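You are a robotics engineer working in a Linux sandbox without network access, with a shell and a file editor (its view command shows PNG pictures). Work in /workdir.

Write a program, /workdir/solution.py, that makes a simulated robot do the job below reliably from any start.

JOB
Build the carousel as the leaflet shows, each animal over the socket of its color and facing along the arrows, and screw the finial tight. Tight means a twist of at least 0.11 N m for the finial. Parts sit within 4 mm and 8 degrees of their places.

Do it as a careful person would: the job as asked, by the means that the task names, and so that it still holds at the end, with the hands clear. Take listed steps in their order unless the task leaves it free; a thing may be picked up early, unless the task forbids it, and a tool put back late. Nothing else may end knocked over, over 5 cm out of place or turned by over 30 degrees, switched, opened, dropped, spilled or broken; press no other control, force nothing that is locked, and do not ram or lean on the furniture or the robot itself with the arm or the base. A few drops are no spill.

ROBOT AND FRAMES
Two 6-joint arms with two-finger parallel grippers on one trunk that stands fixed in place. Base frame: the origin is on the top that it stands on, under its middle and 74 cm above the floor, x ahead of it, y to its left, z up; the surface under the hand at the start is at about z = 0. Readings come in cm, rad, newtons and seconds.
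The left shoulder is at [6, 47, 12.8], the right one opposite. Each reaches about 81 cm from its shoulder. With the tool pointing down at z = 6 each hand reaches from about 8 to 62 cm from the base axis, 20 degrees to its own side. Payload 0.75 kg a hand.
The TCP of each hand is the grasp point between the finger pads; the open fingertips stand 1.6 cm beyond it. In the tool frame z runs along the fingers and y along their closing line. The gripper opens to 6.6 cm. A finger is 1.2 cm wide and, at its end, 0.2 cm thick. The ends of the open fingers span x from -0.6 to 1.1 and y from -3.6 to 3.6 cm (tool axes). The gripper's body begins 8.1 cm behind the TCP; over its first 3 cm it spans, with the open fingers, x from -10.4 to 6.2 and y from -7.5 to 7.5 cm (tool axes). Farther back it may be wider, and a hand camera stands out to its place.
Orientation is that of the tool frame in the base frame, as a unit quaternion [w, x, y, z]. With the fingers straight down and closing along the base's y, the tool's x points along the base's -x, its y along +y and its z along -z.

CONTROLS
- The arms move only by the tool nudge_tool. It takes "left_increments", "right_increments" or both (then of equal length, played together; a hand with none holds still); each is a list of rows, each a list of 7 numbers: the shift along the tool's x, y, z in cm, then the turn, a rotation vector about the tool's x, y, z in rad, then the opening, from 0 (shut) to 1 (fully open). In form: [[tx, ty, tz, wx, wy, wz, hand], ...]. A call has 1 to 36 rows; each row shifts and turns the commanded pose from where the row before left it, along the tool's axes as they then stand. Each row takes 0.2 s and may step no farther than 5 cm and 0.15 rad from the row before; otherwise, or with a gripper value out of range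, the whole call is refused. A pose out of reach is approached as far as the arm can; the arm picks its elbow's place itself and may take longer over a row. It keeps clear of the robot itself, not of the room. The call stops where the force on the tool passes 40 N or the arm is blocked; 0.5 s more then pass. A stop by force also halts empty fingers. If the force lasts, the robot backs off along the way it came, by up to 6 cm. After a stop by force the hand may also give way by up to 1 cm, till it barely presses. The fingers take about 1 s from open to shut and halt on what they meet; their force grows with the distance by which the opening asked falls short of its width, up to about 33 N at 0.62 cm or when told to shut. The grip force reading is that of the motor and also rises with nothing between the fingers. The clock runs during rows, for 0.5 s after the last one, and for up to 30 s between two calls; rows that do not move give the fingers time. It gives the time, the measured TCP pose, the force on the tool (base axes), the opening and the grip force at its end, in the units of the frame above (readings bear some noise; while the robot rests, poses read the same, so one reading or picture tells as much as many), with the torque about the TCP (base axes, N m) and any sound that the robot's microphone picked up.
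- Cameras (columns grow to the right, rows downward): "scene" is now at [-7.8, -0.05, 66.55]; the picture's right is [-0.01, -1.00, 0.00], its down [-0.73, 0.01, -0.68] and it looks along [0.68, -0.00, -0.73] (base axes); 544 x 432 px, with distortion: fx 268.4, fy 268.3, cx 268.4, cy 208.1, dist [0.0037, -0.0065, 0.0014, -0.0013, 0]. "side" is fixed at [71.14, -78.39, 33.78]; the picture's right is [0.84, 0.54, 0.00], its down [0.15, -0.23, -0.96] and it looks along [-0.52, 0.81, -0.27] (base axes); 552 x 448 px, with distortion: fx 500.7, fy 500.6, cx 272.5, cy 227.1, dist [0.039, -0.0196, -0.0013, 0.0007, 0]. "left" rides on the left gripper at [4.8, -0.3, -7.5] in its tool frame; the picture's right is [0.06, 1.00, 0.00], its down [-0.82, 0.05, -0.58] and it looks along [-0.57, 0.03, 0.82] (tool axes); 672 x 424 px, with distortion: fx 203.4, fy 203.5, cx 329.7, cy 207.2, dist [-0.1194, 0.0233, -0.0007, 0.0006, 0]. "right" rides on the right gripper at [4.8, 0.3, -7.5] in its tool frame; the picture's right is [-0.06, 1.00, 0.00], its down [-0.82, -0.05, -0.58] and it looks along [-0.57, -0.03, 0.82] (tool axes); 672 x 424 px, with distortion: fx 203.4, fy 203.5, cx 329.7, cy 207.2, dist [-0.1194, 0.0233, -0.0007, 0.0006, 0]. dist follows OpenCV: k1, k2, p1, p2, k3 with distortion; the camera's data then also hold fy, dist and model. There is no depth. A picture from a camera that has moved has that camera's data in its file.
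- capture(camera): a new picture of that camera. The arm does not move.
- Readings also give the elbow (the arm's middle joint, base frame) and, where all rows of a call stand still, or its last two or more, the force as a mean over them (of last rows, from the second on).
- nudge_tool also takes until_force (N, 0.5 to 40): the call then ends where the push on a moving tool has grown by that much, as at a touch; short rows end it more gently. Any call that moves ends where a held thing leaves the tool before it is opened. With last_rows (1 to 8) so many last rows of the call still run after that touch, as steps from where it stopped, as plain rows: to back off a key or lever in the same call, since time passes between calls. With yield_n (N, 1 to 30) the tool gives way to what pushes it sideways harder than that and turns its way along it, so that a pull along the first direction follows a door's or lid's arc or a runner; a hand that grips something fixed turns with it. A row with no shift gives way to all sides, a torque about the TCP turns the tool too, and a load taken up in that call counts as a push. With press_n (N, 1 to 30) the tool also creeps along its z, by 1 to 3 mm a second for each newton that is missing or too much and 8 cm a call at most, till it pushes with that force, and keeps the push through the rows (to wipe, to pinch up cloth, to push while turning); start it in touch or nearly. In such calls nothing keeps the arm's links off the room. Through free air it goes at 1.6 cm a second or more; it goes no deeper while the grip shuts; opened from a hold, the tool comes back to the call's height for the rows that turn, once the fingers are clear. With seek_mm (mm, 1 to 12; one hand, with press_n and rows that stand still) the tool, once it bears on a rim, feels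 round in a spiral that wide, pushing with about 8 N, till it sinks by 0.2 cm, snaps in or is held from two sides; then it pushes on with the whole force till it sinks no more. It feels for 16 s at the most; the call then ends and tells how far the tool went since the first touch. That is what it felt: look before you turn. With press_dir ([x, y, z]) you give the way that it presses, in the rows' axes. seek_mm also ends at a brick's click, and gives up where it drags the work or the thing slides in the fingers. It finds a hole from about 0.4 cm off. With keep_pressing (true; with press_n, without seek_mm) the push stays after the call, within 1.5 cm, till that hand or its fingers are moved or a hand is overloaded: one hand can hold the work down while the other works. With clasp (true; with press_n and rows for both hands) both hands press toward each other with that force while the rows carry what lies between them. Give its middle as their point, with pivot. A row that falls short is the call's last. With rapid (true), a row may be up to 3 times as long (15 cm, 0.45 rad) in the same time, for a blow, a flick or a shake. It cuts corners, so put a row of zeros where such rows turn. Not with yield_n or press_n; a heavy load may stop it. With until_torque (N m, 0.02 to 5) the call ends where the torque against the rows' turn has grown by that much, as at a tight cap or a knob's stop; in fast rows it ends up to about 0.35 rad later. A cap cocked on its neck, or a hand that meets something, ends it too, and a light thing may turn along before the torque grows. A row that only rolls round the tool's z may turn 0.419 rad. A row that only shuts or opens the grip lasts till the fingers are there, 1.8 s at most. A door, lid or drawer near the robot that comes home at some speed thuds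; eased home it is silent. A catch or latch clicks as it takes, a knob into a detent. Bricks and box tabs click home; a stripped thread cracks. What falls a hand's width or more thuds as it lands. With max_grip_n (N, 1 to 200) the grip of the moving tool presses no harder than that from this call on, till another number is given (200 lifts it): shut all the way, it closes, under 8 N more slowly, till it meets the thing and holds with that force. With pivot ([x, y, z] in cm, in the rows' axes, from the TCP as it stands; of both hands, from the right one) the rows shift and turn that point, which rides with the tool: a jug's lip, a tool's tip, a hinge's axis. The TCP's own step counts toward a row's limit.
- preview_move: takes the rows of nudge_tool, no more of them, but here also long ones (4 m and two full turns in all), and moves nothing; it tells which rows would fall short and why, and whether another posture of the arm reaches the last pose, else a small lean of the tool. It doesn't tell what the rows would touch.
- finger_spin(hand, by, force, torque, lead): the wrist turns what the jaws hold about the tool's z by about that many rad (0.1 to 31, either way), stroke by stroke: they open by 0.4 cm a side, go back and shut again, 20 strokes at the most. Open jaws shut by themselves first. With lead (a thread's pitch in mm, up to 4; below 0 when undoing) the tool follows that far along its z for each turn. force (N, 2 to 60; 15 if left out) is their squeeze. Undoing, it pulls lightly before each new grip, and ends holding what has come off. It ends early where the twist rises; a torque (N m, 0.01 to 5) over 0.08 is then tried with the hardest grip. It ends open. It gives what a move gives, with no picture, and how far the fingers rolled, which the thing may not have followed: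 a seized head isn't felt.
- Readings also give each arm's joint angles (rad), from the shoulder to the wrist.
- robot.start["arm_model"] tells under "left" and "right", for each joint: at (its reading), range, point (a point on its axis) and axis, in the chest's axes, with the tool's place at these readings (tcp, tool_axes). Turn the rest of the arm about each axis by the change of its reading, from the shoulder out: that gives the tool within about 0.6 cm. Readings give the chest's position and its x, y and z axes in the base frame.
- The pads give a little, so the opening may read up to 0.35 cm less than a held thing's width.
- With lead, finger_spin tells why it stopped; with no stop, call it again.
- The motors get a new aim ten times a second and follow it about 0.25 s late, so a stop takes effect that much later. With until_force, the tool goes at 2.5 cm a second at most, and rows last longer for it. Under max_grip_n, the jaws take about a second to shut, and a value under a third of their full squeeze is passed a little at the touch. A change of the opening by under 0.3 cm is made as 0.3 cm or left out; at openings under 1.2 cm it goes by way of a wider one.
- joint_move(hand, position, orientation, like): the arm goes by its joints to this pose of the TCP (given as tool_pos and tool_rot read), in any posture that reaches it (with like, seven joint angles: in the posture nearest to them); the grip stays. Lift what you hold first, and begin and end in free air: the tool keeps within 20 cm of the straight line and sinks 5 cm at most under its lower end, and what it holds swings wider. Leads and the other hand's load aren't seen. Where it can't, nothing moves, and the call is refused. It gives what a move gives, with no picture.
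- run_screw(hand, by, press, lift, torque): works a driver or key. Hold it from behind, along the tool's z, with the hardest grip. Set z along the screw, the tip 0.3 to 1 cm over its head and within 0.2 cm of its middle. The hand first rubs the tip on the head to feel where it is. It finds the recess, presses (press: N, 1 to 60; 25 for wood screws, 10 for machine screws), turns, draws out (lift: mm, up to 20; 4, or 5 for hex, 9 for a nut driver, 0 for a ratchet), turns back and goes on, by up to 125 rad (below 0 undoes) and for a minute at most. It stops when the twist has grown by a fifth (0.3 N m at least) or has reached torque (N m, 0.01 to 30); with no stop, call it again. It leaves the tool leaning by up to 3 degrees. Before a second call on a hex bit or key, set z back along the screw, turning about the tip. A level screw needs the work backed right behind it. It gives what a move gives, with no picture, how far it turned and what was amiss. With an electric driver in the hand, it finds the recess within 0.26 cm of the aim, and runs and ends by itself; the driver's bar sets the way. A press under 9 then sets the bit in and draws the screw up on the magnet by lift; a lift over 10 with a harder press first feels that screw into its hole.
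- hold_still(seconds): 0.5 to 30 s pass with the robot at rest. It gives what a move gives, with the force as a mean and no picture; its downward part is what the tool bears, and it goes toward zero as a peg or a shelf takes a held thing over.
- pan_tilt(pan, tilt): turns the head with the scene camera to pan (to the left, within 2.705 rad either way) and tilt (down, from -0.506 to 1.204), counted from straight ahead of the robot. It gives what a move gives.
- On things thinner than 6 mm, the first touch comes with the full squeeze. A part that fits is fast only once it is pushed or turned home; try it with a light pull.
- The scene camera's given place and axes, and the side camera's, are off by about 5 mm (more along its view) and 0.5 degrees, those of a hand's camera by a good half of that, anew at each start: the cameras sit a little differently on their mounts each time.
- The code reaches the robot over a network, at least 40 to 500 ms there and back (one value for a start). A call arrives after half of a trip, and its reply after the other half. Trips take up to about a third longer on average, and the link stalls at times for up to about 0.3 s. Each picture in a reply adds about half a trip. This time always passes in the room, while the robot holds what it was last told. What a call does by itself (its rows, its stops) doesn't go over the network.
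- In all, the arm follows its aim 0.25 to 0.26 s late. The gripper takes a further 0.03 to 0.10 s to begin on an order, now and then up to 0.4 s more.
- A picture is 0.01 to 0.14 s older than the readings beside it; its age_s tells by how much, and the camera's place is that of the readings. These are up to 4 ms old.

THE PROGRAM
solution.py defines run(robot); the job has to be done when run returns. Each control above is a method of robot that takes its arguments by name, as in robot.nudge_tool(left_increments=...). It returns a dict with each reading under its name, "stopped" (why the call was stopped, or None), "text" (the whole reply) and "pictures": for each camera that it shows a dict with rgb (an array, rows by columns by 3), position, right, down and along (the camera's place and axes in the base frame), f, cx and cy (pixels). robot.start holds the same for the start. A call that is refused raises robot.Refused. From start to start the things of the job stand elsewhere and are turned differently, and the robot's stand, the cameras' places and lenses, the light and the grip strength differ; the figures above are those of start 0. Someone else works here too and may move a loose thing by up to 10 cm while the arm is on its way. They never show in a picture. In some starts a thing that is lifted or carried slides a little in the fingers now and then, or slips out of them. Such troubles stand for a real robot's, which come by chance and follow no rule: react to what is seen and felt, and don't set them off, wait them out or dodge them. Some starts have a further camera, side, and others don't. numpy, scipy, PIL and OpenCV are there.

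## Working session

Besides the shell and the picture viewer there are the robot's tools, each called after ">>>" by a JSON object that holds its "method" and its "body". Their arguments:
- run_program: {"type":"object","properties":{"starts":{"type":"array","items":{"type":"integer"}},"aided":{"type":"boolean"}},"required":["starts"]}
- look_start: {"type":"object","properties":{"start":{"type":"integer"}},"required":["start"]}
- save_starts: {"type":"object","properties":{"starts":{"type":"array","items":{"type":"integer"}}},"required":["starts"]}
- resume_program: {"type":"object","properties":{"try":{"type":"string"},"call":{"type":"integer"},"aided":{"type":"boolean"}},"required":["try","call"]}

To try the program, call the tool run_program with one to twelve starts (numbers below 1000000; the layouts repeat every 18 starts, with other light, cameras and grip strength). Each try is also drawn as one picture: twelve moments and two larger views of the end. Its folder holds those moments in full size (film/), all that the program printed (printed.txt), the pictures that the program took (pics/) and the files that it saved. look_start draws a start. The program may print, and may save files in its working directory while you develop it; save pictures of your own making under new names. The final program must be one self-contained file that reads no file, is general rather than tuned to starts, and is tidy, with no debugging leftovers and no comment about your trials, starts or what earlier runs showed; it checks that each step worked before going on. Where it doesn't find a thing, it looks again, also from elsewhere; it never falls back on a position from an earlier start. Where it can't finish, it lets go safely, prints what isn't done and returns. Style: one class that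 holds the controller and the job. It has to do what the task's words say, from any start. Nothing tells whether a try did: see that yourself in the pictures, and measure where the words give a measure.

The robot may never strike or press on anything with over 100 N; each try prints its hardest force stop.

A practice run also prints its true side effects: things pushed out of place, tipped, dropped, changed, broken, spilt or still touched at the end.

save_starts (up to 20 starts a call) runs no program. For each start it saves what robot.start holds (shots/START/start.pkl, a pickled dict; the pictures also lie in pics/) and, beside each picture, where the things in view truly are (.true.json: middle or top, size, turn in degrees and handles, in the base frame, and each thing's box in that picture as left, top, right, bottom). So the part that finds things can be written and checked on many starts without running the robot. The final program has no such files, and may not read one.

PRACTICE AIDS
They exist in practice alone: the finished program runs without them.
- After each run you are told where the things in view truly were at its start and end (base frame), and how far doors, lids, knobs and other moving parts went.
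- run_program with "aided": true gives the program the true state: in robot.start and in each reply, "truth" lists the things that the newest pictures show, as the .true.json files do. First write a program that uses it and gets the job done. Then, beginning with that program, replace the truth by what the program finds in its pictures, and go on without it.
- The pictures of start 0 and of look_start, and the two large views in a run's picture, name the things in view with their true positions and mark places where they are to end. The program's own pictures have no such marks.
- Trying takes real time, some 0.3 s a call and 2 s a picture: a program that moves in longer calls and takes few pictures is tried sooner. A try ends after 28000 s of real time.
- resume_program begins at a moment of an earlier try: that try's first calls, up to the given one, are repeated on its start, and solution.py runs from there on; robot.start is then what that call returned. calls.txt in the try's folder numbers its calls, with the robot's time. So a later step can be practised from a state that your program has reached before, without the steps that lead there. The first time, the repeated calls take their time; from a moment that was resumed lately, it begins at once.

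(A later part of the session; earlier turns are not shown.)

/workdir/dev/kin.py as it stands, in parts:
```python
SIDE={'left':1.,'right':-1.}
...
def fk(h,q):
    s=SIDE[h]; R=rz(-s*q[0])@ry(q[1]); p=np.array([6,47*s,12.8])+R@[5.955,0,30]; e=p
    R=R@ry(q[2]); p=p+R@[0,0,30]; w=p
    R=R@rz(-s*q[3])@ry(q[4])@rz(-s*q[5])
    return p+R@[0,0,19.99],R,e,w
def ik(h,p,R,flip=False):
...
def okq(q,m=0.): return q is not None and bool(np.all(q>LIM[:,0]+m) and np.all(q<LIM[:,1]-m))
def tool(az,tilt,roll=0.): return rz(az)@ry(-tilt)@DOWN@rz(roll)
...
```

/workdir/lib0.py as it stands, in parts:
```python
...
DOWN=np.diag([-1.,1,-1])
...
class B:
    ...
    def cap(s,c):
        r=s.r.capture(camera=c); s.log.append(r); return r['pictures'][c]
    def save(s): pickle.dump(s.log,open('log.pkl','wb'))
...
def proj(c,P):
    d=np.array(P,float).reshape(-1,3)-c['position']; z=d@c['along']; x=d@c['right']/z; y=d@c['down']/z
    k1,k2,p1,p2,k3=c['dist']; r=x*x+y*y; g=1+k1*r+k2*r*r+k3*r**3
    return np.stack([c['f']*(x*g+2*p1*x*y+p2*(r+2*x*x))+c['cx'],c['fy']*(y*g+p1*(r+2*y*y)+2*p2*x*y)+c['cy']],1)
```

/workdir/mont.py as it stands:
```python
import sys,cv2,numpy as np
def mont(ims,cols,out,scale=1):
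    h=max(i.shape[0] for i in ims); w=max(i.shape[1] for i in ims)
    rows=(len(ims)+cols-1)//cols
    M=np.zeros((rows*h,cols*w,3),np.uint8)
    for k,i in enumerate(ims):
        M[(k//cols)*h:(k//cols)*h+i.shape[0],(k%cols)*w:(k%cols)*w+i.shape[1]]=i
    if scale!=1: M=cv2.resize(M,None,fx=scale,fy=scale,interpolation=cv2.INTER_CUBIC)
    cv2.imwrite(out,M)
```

>>> {"method": "run_program", "body": {"starts": [0]}}

```text
start 0: the program ran to its end; ended at 52 s after 45 calls; force stops 0; side effects: none; picture: runs/003_start0/film.png
truly, at the start (base frame, cm): brass washer middle [26.0, 17.0, 2.2], turned -90.0 degrees; carousel platform middle [43.5, 26.5, 2.7], turned -70.0 degrees; column drum middle [51.8, 1.9, 3.0], turned 95.0 degrees; column drum middle [49.9, -2.6, 3.0], turned 5.0 degrees; striped canopy middle [40.7, -16.7, 3.3], turned 7.0 degrees; crown ring middle [54.5, -30.6, 1.2], turned 152.0 degrees; carousel pole middle [29.0, 41.0, 5.8], turned -90.0 degrees; short bead middle [24.3, -23.7, 1.8], turned -170.0 degrees; wooden duck middle [32.6, -35.2, 3.1], turned -50.0 degrees; carousel pole middle [35.0, 41.0, 5.8], turned -90.0 degrees; long bead middle [21.1, -7.0, 1.4], turned 125.0 degrees; wooden whale middle [29.5, 30.0, 2.8], turned 101.0 degrees; carousel pole middle [41.0, 41.0, 5.8], turned -90.0 degrees; short bead middle [46.8, -36.1, 1.8], turned -2.0 degrees; wooden rabbit middle [24.6, 39.3, 3.2], turned 97.0 degrees; carousel pole middle [47.0, 41.0, 5.8], turned -90.0 degrees
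truly, at the end (base frame, cm): brass washer middle [26.0, 17.0, 2.2], turned -90.0 degrees; carousel platform middle [43.5, 26.5, 2.7], turned -70.0 degrees; column drum middle [51.8, 1.9, 3.0], turned 95.0 degrees; column drum middle [49.9, -2.6, 3.0], turned 5.0 degrees; striped canopy middle [40.7, -16.7, 3.3], turned 7.0 degrees; crown ring middle [54.5, -30.6, 1.2], turned 152.0 degrees; carousel pole middle [29.0, 41.0, 5.8], turned -90.0 degrees; short bead middle [24.3, -23.7, 1.8], turned -170.0 degrees; wooden duck middle [32.6, -35.2, 3.1], turned -50.0 degrees; carousel pole middle [35.0, 41.0, 5.8], turned -90.0 degrees; long bead middle [21.1, -7.0, 1.4], turned 125.0 degrees; wooden whale middle [29.5, 30.0, 2.8], turned 101.0 degrees; carousel pole middle [41.0, 41.0, 5.8], turned -90.0 degrees; short bead middle [46.8, -36.1, 1.8], turned -2.0 degrees; wooden rabbit middle [24.6, 39.3, 3.2], turned 97.0 degrees; carousel pole middle [47.0, 41.0, 5.8], turned -90.0 degrees
err [-0.34  0.23 -0.2 ] [-0.1  1.1  0.3] None F [-11.7, 5.9, -4.9] t 6.1 []
unreach left [63.47 12.   24.15] None
unreach left [63.47  4.   24.15] None
left go [59.22  4.   16.79] err [-0.23 -0.12  0.03] [-0.   0.5 -0.3] None F [-11.3, 12.8, -3.6] t 8.7 []
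left go [59.22 12.   16.79] err [ 0.14 -0.14 -1.31] [0.5 1.3 0.5] None F [12.9, -11.4, 0.6] t 10.3 []
left go [59.22 20.   16.79] err [ 0.07 -0.07 -1.07] [0.3 1.2 0.4] None F [11.4, -7.0, 0.8] t 12.1 []
left go [55.22 20.    9.86] err [ 0.03  0.11 -0.82] [0.1 1.2 0.5] None F [8.8, -6.3, -1.5] t 13.7 []
left go [45. 24. 18.] err [-0.08  0.03 -1.01] [0.5 1.  0.1] None F [1.1, 0.0, -4.1] t 15.8 []
left go [45. 26.  9.] err [ 0.05 -0.05  0.65] [-0.6 -0.6  0.1] None F [2.1, -0.4, 3.5] t 17.6 []
left go [30. 30. 14.] err [ 0.36 -0.17 -0.06] [-0.5 -0.3  0. ] None F [6.2, -3.5, -0.3] t 19.9 []
left go [29. 30.  7.] err [ 0.19 -0.09  0.5 ] [-0.7 -0.6  0. ] None F [0.5, -1.2, 4.1] t 21.3 []
left go [26. 17.  6.] err [-0.13  0.29  0.08] [-0.3 -0.2  0. ] None F [-4.0, 7.0, -1.8] t 23.3 []
left go [24. 17.  5.] err [ 0.11 -0.26  0.42] [-1.   0.   0.3] None F [0.4, -0.3, 1.5] t 25.3 []
left go [24. 25. 20.] err [-0.13  0.13 -0.51] [ 0.5 -0.1 -0.1] None F [-0.7, 0.6, -4.9] t 27.6 []
left go [24. 35. 22.] err [ 0.15 -0.08  0.03] [-0.6 -0.6  0. ] None F [4.7, -3.6, 1.6] t 29.2 []
right go [ 40. -18.  22.] err [-0.26 -0.11  0.  ] [ 0.   0.4 -0.1] None F [-4.5, -5.6, -2.9] t 31.3 []
right go [ 63.47 -10.    24.15] err [-0.3  -0.19 -0.08] [ 0.2  0.7 -0.2] None F [-11.6, -9.2, -4.7] t 33.9 []
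unreach right [63.47 -3.   24.15] None
right go [59.22 -3.   16.79] err [-0.04  0.09  0.53] [0.5 0.2 0.1] None F [-0.7, 0.0, 3.1] t 35.7 []
right go [ 59.22 -10.    16.79] err [ 0.26  0.23 -1.62] [-0.5  1.5 -0.6] None F [10.5, 9.3, 0.1] t 37.3 []
right go [ 55.97 -10.    11.16] err [-0.03 -0.02 -1.39] [-0.6  1.5 -0.4] None F [9.3, 8.8, -2.7] t 39.0 []
right go [55.97 -3.   11.16] err [-0.22  0.04  0.16] [0.2 0.3 0. ] None F [-8.2, -9.1, -0.1] t 40.6 []
right go [ 42. -17.  12.] err [ 0.16  0.19 -0.63] [0.  0.3 0. ] None F [6.6, 5.8, -2.2] t 43.1 []
right go [ 32. -35.  12.] err [ 0.18  0.22 -0.29] [0.5 0.2 0. ] None F [6.4, 3.4, -0.3] t 45.5 []
right go [ 32. -35.   8.] err [0.09 0.14 0.3 ] [ 0.7 -0.3 -0.1] None F [0.2, 0.7, 2.6] t 46.7 []
right go [ 22. -35.   7.] err [ 0.26  0.16 -0.09] [0.2 0.2 0.1] None F [4.8, 3.3, 0.8] t 48.6 []
right go [ 24. -14.   7.] err [ 0.13 -0.34  0.18] [ 0.3 -0.1  0. ] None F [-2.4, -5.5, -0.4] t 51.2 []
```

```bash
cd /workdir; ls runs/003_start0/pics/*.png | xargs -n1 basename | tr '\n' ' '; python3 -c "
from lib0 import *
from mont import *
L=pickle.load(open('runs/003_start0/log.pkl','rb'))
P=[list(l['pictures'].values())[0] for l in L]
ims=[]
for i in (0,1,2,3,4,10,11,12,13,14):
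    c=P[i]
    u,v=np.meshgrid(np.linspace(27,-18,1350),np.linspace(31,-1,960))
    W=np.array([55.3,0,0])+u[...,None]*[0,1,0]+v[...,None]*[.5,0,.866]
    uv=proj(c,W).reshape(960,1350,2).astype(np.float32)
    ims.append(cv2.remap(c['rgb'][...,::-1].copy(),uv[...,0],uv[...,1],cv2.INTER_CUBIC))
mont([cv2.rotate(P[i]['rgb'][...,::-1].copy(),cv2.ROTATE_180) for i in (0,1,3,10,11,12)],2,'v/a.png',1.4)
"
```

```text
000_left.png 000_right.png 000_scene.png 000_side.png 005_left.png 007_left.png 009_left.png 012_left.png 014_left.png 016_left.png 019_left.png 022_left.png 025_left.png 027_left.png 033_right.png 036_right.png 038_right.png 040_right.png 042_right.png 045_right.png 049_right.png 051_right.png 053_right.png 
```

View /workdir/v/a.png

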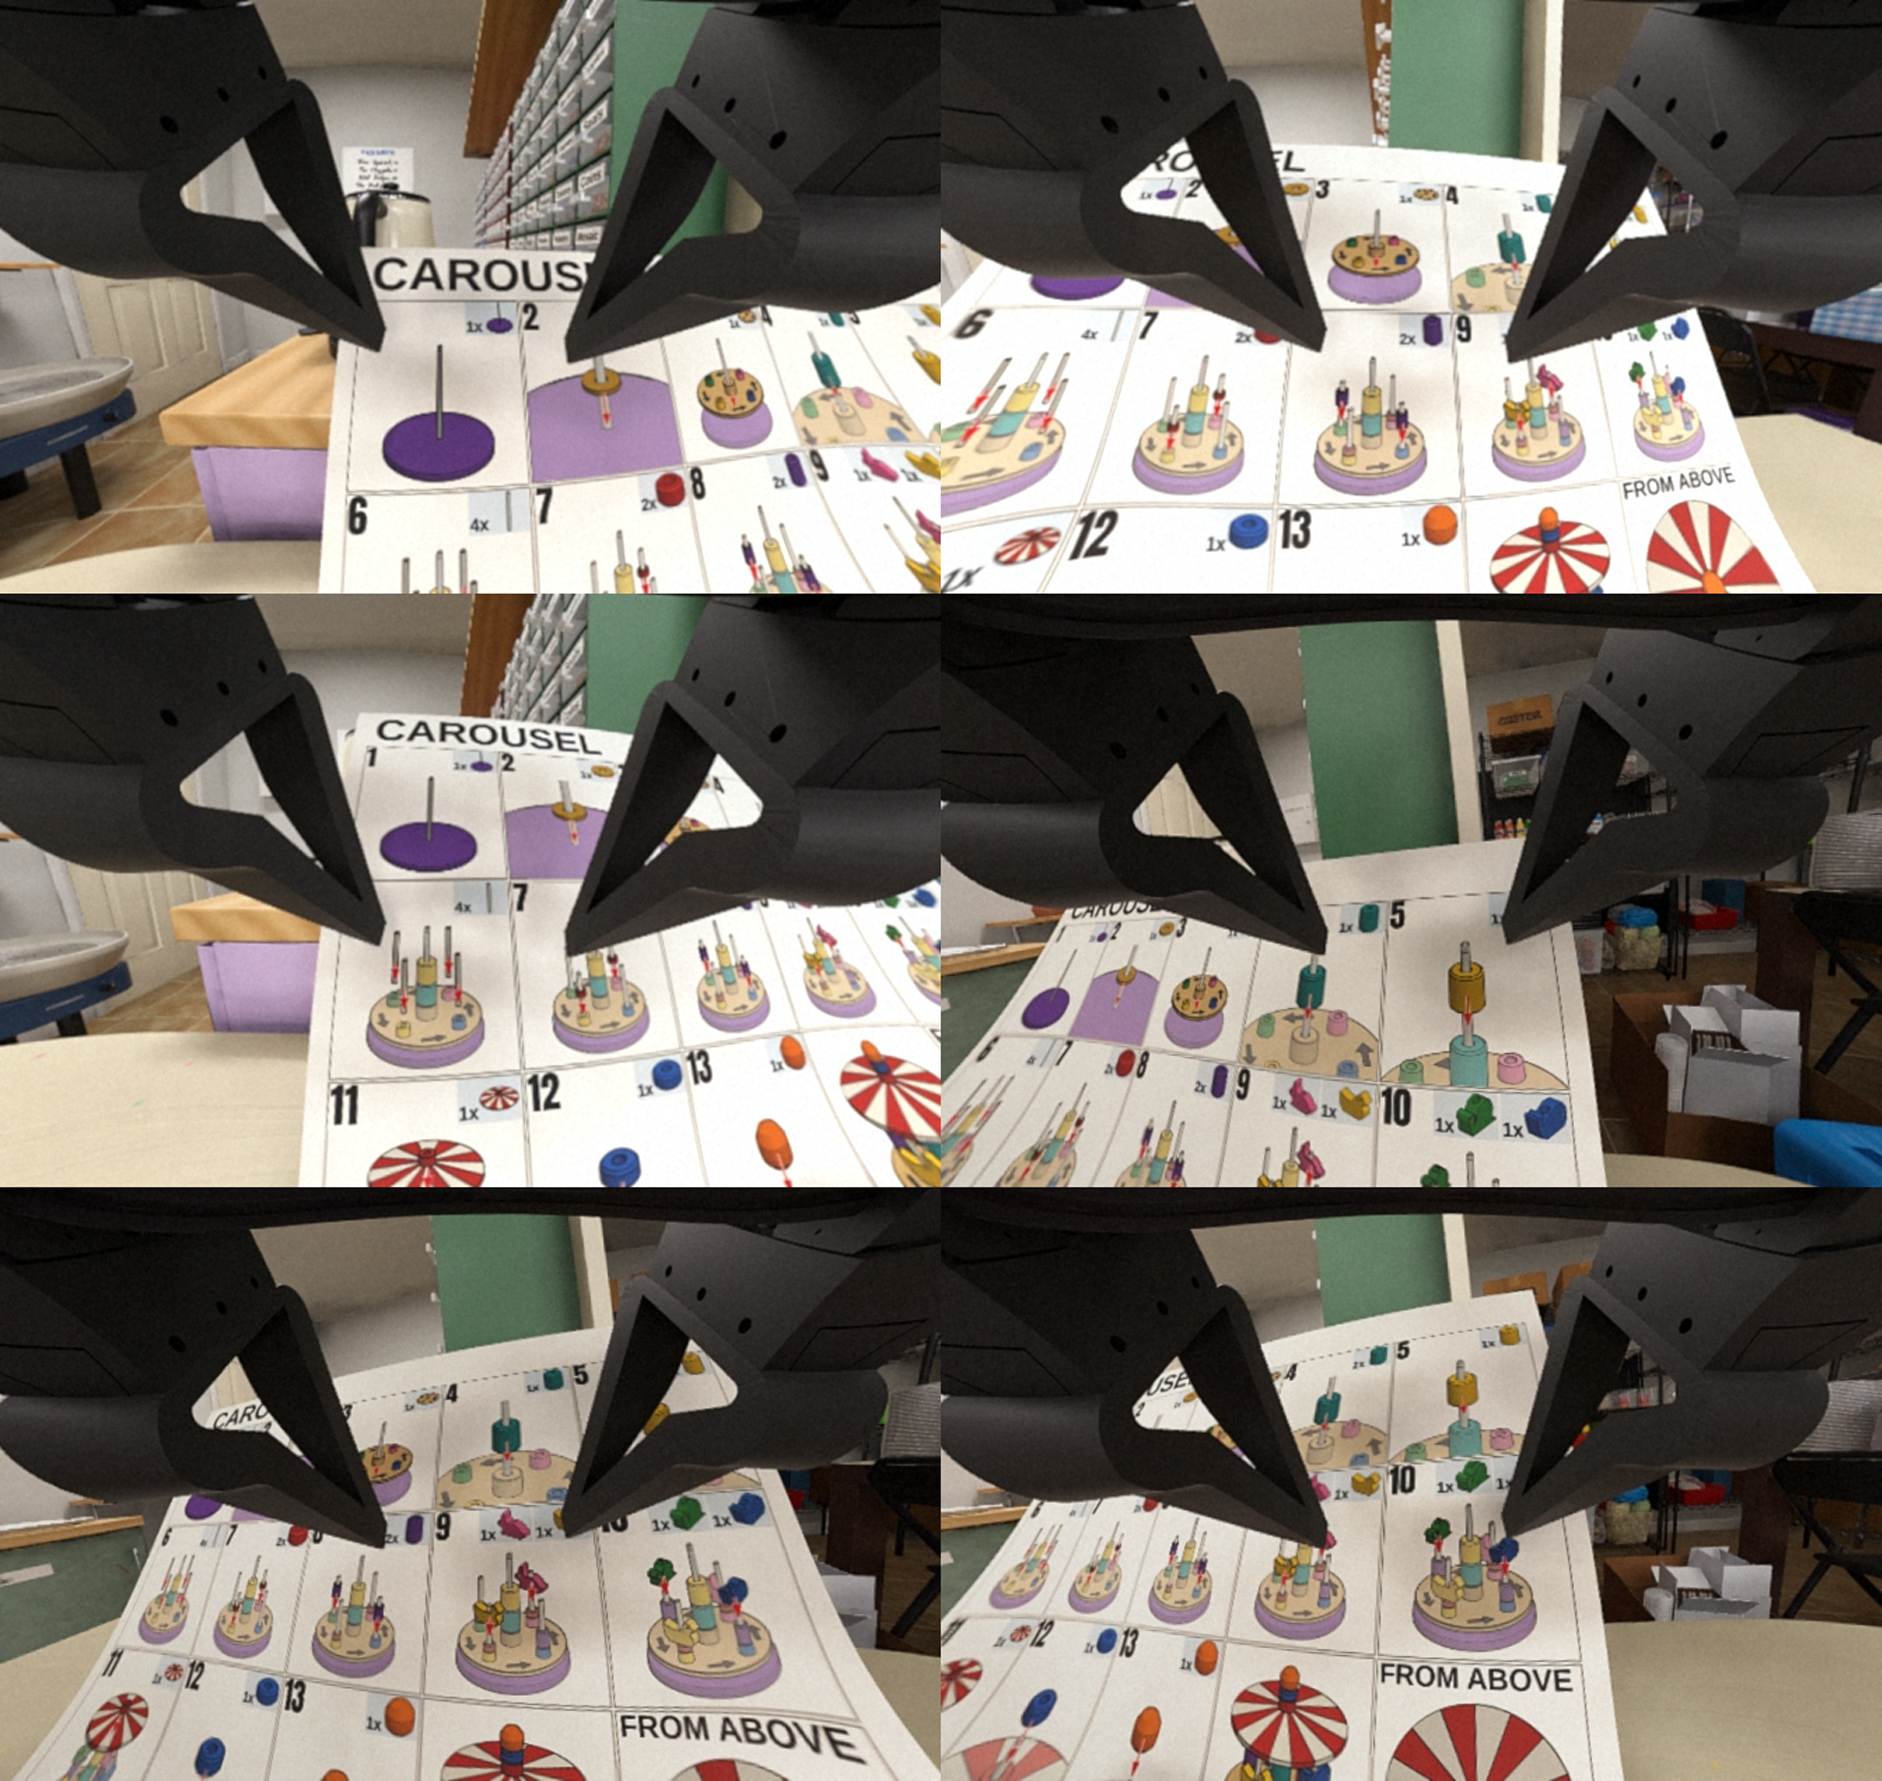

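```bash
cd /workdir; python3 -c "
from lib0 import *
from mont import *
L=pickle.load(open('runs/003_start0/log.pkl','rb'))
P=[list(l['pictures'].values())[0] for l in L]
mont([cv2.rotate(P[i]['rgb'][...,::-1].copy(),cv2.ROTATE_180)[110:,110:570] for i in (5,6,7,8,9,15,16,17,18)],3,'v/a.png',1.4)
"
```

```text
(no output)
```

View /workdir/v/a.png

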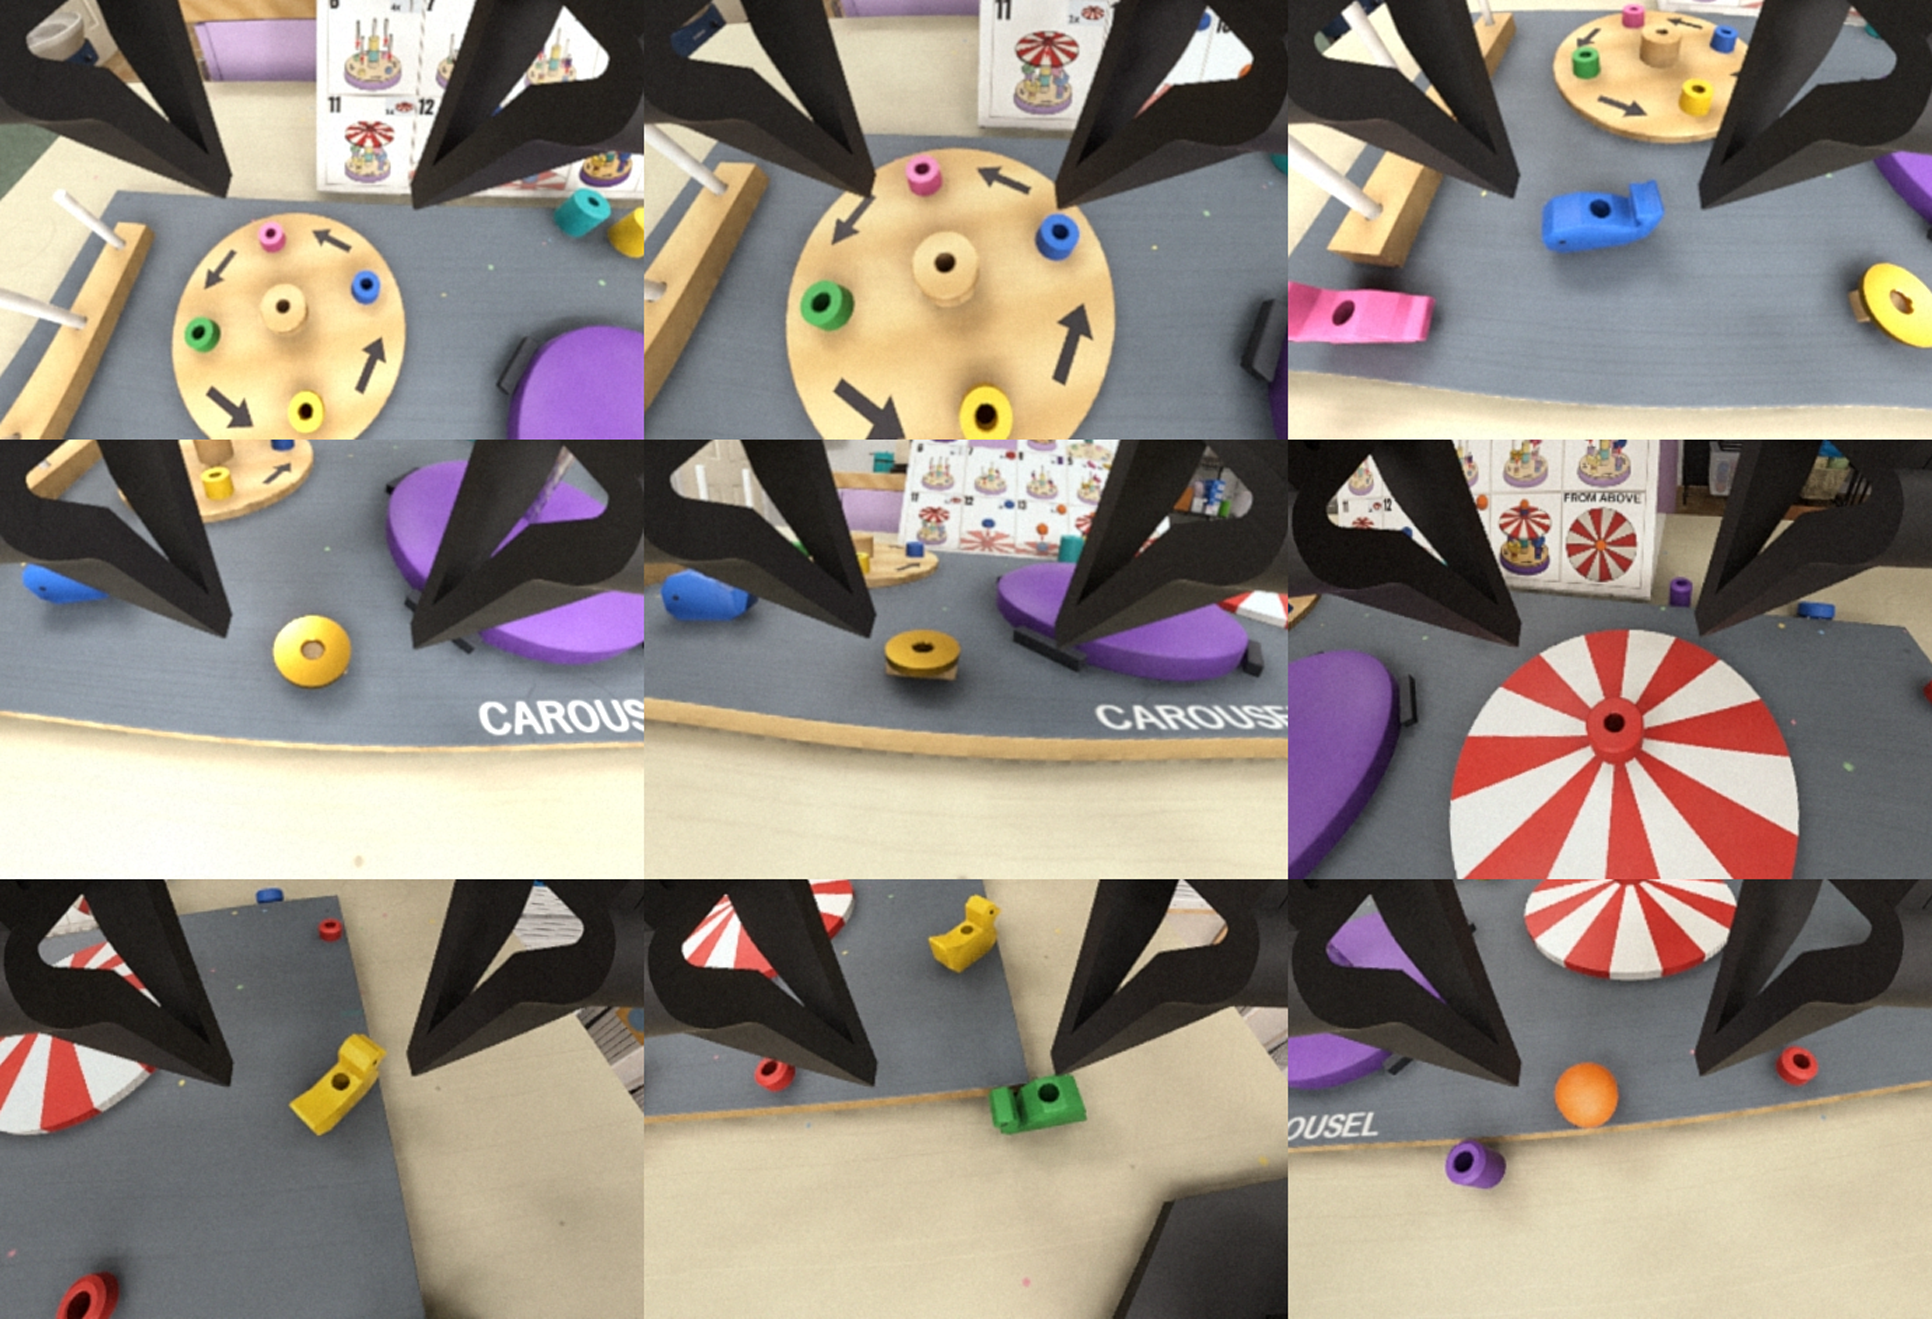

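```bash
cd /workdir
cat lib0.py > solution.py; cat >> solution.py <<'E'
def goj(b,h,p,R,op=None,quiet=True):
    q0=ik(h,*b.cmd[h]); q1=ik(h,p,R)
    n=int(max(1,np.ceil(np.abs(q1-q0).max()/.05)))
    rows=[]
    for i in range(1,n+1):
        P,Q=fk(h,q0+(q1-q0)*i/n)[:2]
        if i==n: P,Q=np.array(p,float),R
        rows+=b.rows(h,P,Q,op,4.5)
    while rows:
        b.last=b.r.nudge_tool(**{h+'_increments':rows[:36]}); rows=rows[36:]
    b.log.append(dict(b.last,h=h,cmd=b.cmd[h],n=n))
    if b.last['stopped']: print('stopped',b.last['stopped'])
def run(robot):
    b=B(robot); rng=np.random.default_rng(1)
    b.log.append(robot.start)
    for h in ('left','right'): goj(b,h,[22,40*SIDE[h],24],DOWN)
    b.cap('scene')
    for h in ('left','right'):
        s=SIDE[h]; k=0
        while k<22:
            p=np.array([rng.uniform(22,44),s*rng.uniform(-2,32),rng.uniform(14,28)])
            if np.hypot(p[0]-35,p[1]-3)<19 and p[2]<24: continue
            if p[1]>26 and p[2]<18: continue
            az=np.arctan2(p[1]-47*s,p[0]-6)+rng.uniform(-.7,.7)
            roll=rng.choice([0,1.5,-1.5,2.8,-2.8]); t=rng.uniform(0,.6)
            R=tool(az,t,roll); q=ik(h,p,R)
            if not okq(q,.1) or q[2]<.6 or q[4]<.4: continue
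            cam=R@[-.57,0,.82]; hit=p-cam*p[2]/cam[2]
            if cam[2]>-.55 or np.hypot(hit[0]-36,(hit[1]-3)*.6)>17: continue
            q0=ik(h,*b.cmd[h])
            path=[fk(h,q0+(q-q0)*u)[0] for u in np.linspace(0,1,20)]
            if any((np.hypot(x[0]-35,x[1]-3)<19 and x[2]<23) or x[2]<13 or (x[1]>26 and x[2]<17) for x in path): continue
            goj(b,h,p,R); b.cap(h); k+=1
            if k%2==0:
                for j in range(5):
                    p=p+rng.normal(0,.3,3)
                    goj(b,h,p,R)
                b.cap(h)
        p,R=b.cmd[h]
        goj(b,h,[22,40*s,26],DOWN)
    b.save()
E
```

```text
(no output)
```

>>> {"method": "run_program", "body": {"starts": [0,3], "aided": true}}

```text
start 0: the simulator could not run this start; take another

start 3: the simulator could not run this start; take another
```

```bash
cd /workdir; ls -la runs runs/00[4-9]* | head -30
cat > dev/guard.py <<'E'
import threading as _th, time as _tm, ctypes as _ct, os as _os
def guard(seconds):
    main=_th.get_ident(); t0=_tm.time()
    def watch():
        e=_th.Event(); e.wait(seconds)
        print('WATCHDOG',_tm.time()-t0,flush=True)
        _ct.pythonapi.PyThreadState_SetAsyncExc(_ct.c_ulong(main),_ct.py_object(KeyboardInterrupt))
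        e.wait(60); _os._exit(1)
    _th.Thread(target=watch,daemon=True).start()
E
cat > mock0.py <<'E'
import pickle,sys,numpy as np
from lib0 import *
class M:
    class Refused(Exception): pass
    def __init__(s):
        s.start=pickle.load(open('shots/0/start.pkl','rb')); s.n=0; s.c=0
    def nudge_tool(s,**k): s.n+=1; return s.start
    def capture(s,camera): s.c+=1; return s.start
    def __getattr__(s,a): return lambda **k: s.start
import solution
solution.B.save=lambda s:None
m=M()
try: solution.run(m)
finally: print('calls',m.n,'pics',m.c)
E
cat dev/guard.py > t.py; cat solution.py >> t.py; sed -i 's/^def run(robot):/def run(robot):\n    guard(8)/' t.py; cp t.py solution.py; timeout 100 python3 mock0.py 2>&1 | tail -12
```

```text
runs:
total 24
drwxr-xr-x 6 agent agent 4096 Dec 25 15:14 .
drwxr-xr-x 8 agent agent 4096 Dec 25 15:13 ..
drwxr-xr-x 4 agent agent 4096 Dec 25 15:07 002_start0
drwxr-xr-x 4 agent agent 4096 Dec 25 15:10 003_start0
drwxr-xr-x 4 agent agent 4096 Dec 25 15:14 004_start0
drwxr-xr-x 4 agent agent 4096 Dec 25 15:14 004_start3

runs/004_start0:
total 32
drwxr-xr-x 4 agent agent  4096 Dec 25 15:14 .
drwxr-xr-x 6 agent agent  4096 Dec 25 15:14 ..
drwxr-xr-x 2 agent agent 12288 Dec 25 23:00 .link
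drwxr-xr-x 2 agent agent  4096 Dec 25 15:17 pics
-rw-r--r-- 1 agent agent     0 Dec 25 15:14 printed.txt
-rw-r--r-- 1 agent agent  5249 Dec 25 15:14 solution.py

runs/004_start3:
total 32
drwxr-xr-x 4 agent agent  4096 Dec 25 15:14 .
drwxr-xr-x 6 agent agent  4096 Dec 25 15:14 ..
drwxr-xr-x 2 agent agent 12288 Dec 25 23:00 .link
drwxr-xr-x 2 agent agent  4096 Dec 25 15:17 pics
-rw-r--r-- 1 agent agent     0 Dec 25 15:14 printed.txt
-rw-r--r-- 1 agent agent  5249 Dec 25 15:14 solution.py
WATCHDOG 8.001282215118408
calls 151 pics 52
Traceback (most recent call last):
  File "/workdir/mock0.py", line 13, in <module>
    try: solution.run(m)
         ~~~~~~~~~~~~^^^
  File "/workdir/solution.py", line 96, in run
    roll=rng.choice([0,1.5,-1.5,2.8,-2.8]); t=rng.uniform(0,.6)
KeyboardInterrupt
```

```bash
cd /workdir; ls runs/004_start0/pics/*.png | wc -l; ls runs/004_start0/pics | tail -3; cat >> dev/kin.py <<'E'
def goj(b,h,p,R,op=None,**kw):
    q0=ik(h,*b.cmd[h]); q1=ik(h,p,R)
    assert okq(q1),(h,p,q1)
    n=int(max(1,np.ceil(np.abs(q1-q0).max()/.05)))
    rows=[]
    for i in range(1,n+1):
        P,Q=fk(h,q0+(q1-q0)*i/n)[:2]
        if i==n: P,Q=np.array(p,float),R
        rows+=b.rows(h,P,Q,op,4.5)
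    for i in range(0,len(rows),36):
        b.last=b.r.nudge_tool(**{h+'_increments':rows[i:i+36]},**kw)
    b.log.append(dict(b.last,h=h,cmd=b.cmd[h],n=n))
    if b.last['stopped']: print('stopped',b.last['stopped'])
E
cat dev/guard.py dev/base0.py dev/kin.py > lib0.py; cat lib0.py > solution.py; cat >> solution.py <<'E'
def run(robot):
    guard(400)
    b=B(robot); rng=np.random.default_rng(1)
    b.log.append(robot.start)
    for h in ('left','right'): goj(b,h,[22,40*SIDE[h],24],DOWN)
    for h,p,R in (('left',[36,8,26],tool(-.9,.5,2.9)),('left',[30,25,17],tool(-.5,.0,0)),('right',[36,2,25],tool(1.,.55,2.9))):
        p=np.array(p,float)
        goj(b,h,p,R); q=ik(h,p,R)
        for j in range(6):
            for d in (.01,.01,.01,.01,-.01,-.01,-.01,-.01,-.01,-.01,.02)[:11 if j in(0,1,2,4) and R[2,2]>-.99 else 0]:
                q=q+np.eye(6)[j]*d*.8
                goj(b,h,*fk(h,q)[:2])
        for j in range(12):
            goj(b,h,p+rng.normal(0,.5,3),Rot.from_rotvec(rng.normal(0,.02,3)).as_matrix()@R)
        b.last=robot.hold_still(seconds=3); b.log.append(dict(b.last,h=h,cmd=b.cmd[h],n=0))
        goj(b,h,[22,40*SIDE[h],26],DOWN)
    goj(b,'left',[20,8,22],tool(0,0,0))
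    goj(b,'right',[20,-14,14],tool(1.57,1.0,0)); b.cap('right'); b.cap('scene'); b.cap('side'); b.cap('left')
    goj(b,'left',[20,8,22],tool(0,0,0),.3); goj(b,'left',[20,8,22],tool(0,0,0),.3); b.cap('right'); b.cap('left')
    goj(b,'left',[20,8,22],tool(0,0,1.57),0); goj(b,'left',[20,8,22],tool(0,0,1.57),0); b.cap('right'); b.cap('left'); b.cap('scene')
    goj(b,'left',[20,8,22],tool(0,0,-1.57),1); goj(b,'left',[20,8,22],tool(0,0,-1.57),1); b.cap('right'); b.cap('scene')
    b.save()
E
timeout 100 python3 mock0.py 2>&1 | tail -5
```

```text
56
235_right.png
242_right.json
242_right.png
calls 146 pics 11
```

>>> {"method": "run_program", "body": {"starts": [0,3], "aided": true}}

```text
start 0: the program ran to its end; ended at 245 s after 160 calls; force stops 0; side effects: none; picture: runs/005_start0/film.png
truly, at the start (base frame, cm): brass washer middle [26.0, 17.0, 2.2], turned -90.0 degrees; carousel platform middle [43.5, 26.5, 2.7], turned -70.0 degrees; column drum middle [51.8, 1.9, 3.0], turned 95.0 degrees; column drum middle [49.9, -2.6, 3.0], turned 5.0 degrees; striped canopy middle [40.7, -16.7, 3.3], turned 7.0 degrees; crown ring middle [54.5, -30.6, 1.2], turned 152.0 degrees; carousel pole middle [29.0, 41.0, 5.8], turned -90.0 degrees; short bead middle [24.3, -23.7, 1.8], turned -170.0 degrees; wooden duck middle [32.6, -35.2, 3.1], turned -50.0 degrees; carousel pole middle [35.0, 41.0, 5.8], turned -90.0 degrees; long bead middle [21.1, -7.0, 1.4], turned 125.0 degrees; wooden whale middle [29.5, 30.0, 2.8], turned 101.0 degrees; carousel pole middle [41.0, 41.0, 5.8], turned -90.0 degrees; short bead middle [46.8, -36.1, 1.8], turned -2.0 degrees; wooden rabbit middle [24.6, 39.3, 3.2], turned 97.0 degrees; carousel pole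 middle [47.0, 41.0, 5.8], turned -90.0 degrees
truly, at the end (base frame, cm): brass washer middle [26.0, 17.0, 2.2], turned -90.0 degrees; carousel platform middle [43.5, 26.5, 2.7], turned -70.0 degrees; column drum middle [51.8, 1.9, 3.0], turned 95.0 degrees; column drum middle [49.9, -2.6, 3.0], turned 5.0 degrees; striped canopy middle [40.7, -16.7, 3.3], turned 7.0 degrees; crown ring middle [54.5, -30.6, 1.2], turned 152.0 degrees; carousel pole middle [29.0, 41.0, 5.8], turned -90.0 degrees; short bead middle [24.3, -23.7, 1.8], turned -170.0 degrees; wooden duck middle [32.6, -35.2, 3.1], turned -50.0 degrees; carousel pole middle [35.0, 41.0, 5.8], turned -90.0 degrees; long bead middle [21.1, -7.0, 1.4], turned 125.0 degrees; wooden whale middle [29.5, 30.0, 2.8], turned 101.0 degrees; carousel pole middle [41.0, 41.0, 5.8], turned -90.0 degrees; short bead middle [46.8, -36.1, 1.8], turned -2.0 degrees; wooden rabbit middle [24.6, 39.3, 3.2], turned 97.0 degrees; carousel pole middle [47.0, 41.0, 5.8], turned -90.0 degrees

start 3: the program ran to its end; ended at 228 s after 160 calls; force stops 0; side effects: none; picture: runs/005_start3/film.png
truly, at the start (base frame, cm): brass washer middle [26.0, 17.0, 2.2], turned -90.0 degrees; carousel platform middle [42.1, 25.1, 2.7], turned 93.0 degrees; column drum middle [52.3, -4.6, 3.0], turned 87.0 degrees; column drum middle [48.5, 3.5, 3.0], turned -96.0 degrees; striped canopy middle [43.5, -17.5, 3.3], turned -90.0 degrees; crown ring middle [46.9, -32.5, 1.8], turned -18.0 degrees; carousel pole middle [29.0, 41.0, 5.8], turned -90.0 degrees; short bead middle [16.9, -30.9, 0.6], turned 179.0 degrees; wooden duck middle [31.0, -30.1, 3.1], turned 169.0 degrees; carousel pole middle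 [35.0, 41.0, 5.8], turned -90.0 degrees; long bead middle [22.8, -27.3, 2.6], turned -139.0 degrees; wooden whale middle [20.8, -1.9, 1.6], turned 71.0 degrees; carousel pole middle [41.0, 41.0, 5.8], turned -90.0 degrees; short bead middle [41.9, -34.0, 1.8], turned -19.0 degrees; wooden rabbit middle [19.2, 41.1, 2.0], turned -133.0 degrees; carousel pole middle [47.0, 41.0, 5.8], turned -90.0 degrees
truly, at the end (base frame, cm): brass washer middle [26.0, 17.0, 2.2], turned -90.0 degrees; carousel platform middle [42.1, 25.1, 2.7], turned 93.0 degrees; column drum middle [52.3, -4.6, 3.0], turned 87.0 degrees; column drum middle [48.5, 3.5, 3.0], turned -96.0 degrees; striped canopy middle [43.5, -17.5, 3.3], turned -90.0 degrees; crown ring middle [46.9, -32.5, 1.8], turned -18.0 degrees; carousel pole middle [29.0, 41.0, 5.8], turned -90.0 degrees; short bead middle [16.9, -30.9, 0.6], turned 179.0 degrees; wooden duck middle [31.0, -30.1, 3.1], turned 169.0 degrees; carousel pole middle [35.0, 41.0, 5.8], turned -90.0 degrees; long bead middle [22.8, -27.3, 2.6], turned -139.0 degrees; wooden whale middle [20.8, -1.9, 1.6], turned 71.0 degrees; carousel pole middle [41.0, 41.0, 5.8], turned -90.0 degrees; short bead middle [41.9, -34.0, 1.8], turned -19.0 degrees; wooden rabbit middle [19.2, 41.1, 2.0], turned -133.0 degrees; carousel pole middle [47.0, 41.0, 5.8], turned -90.0 degrees
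```

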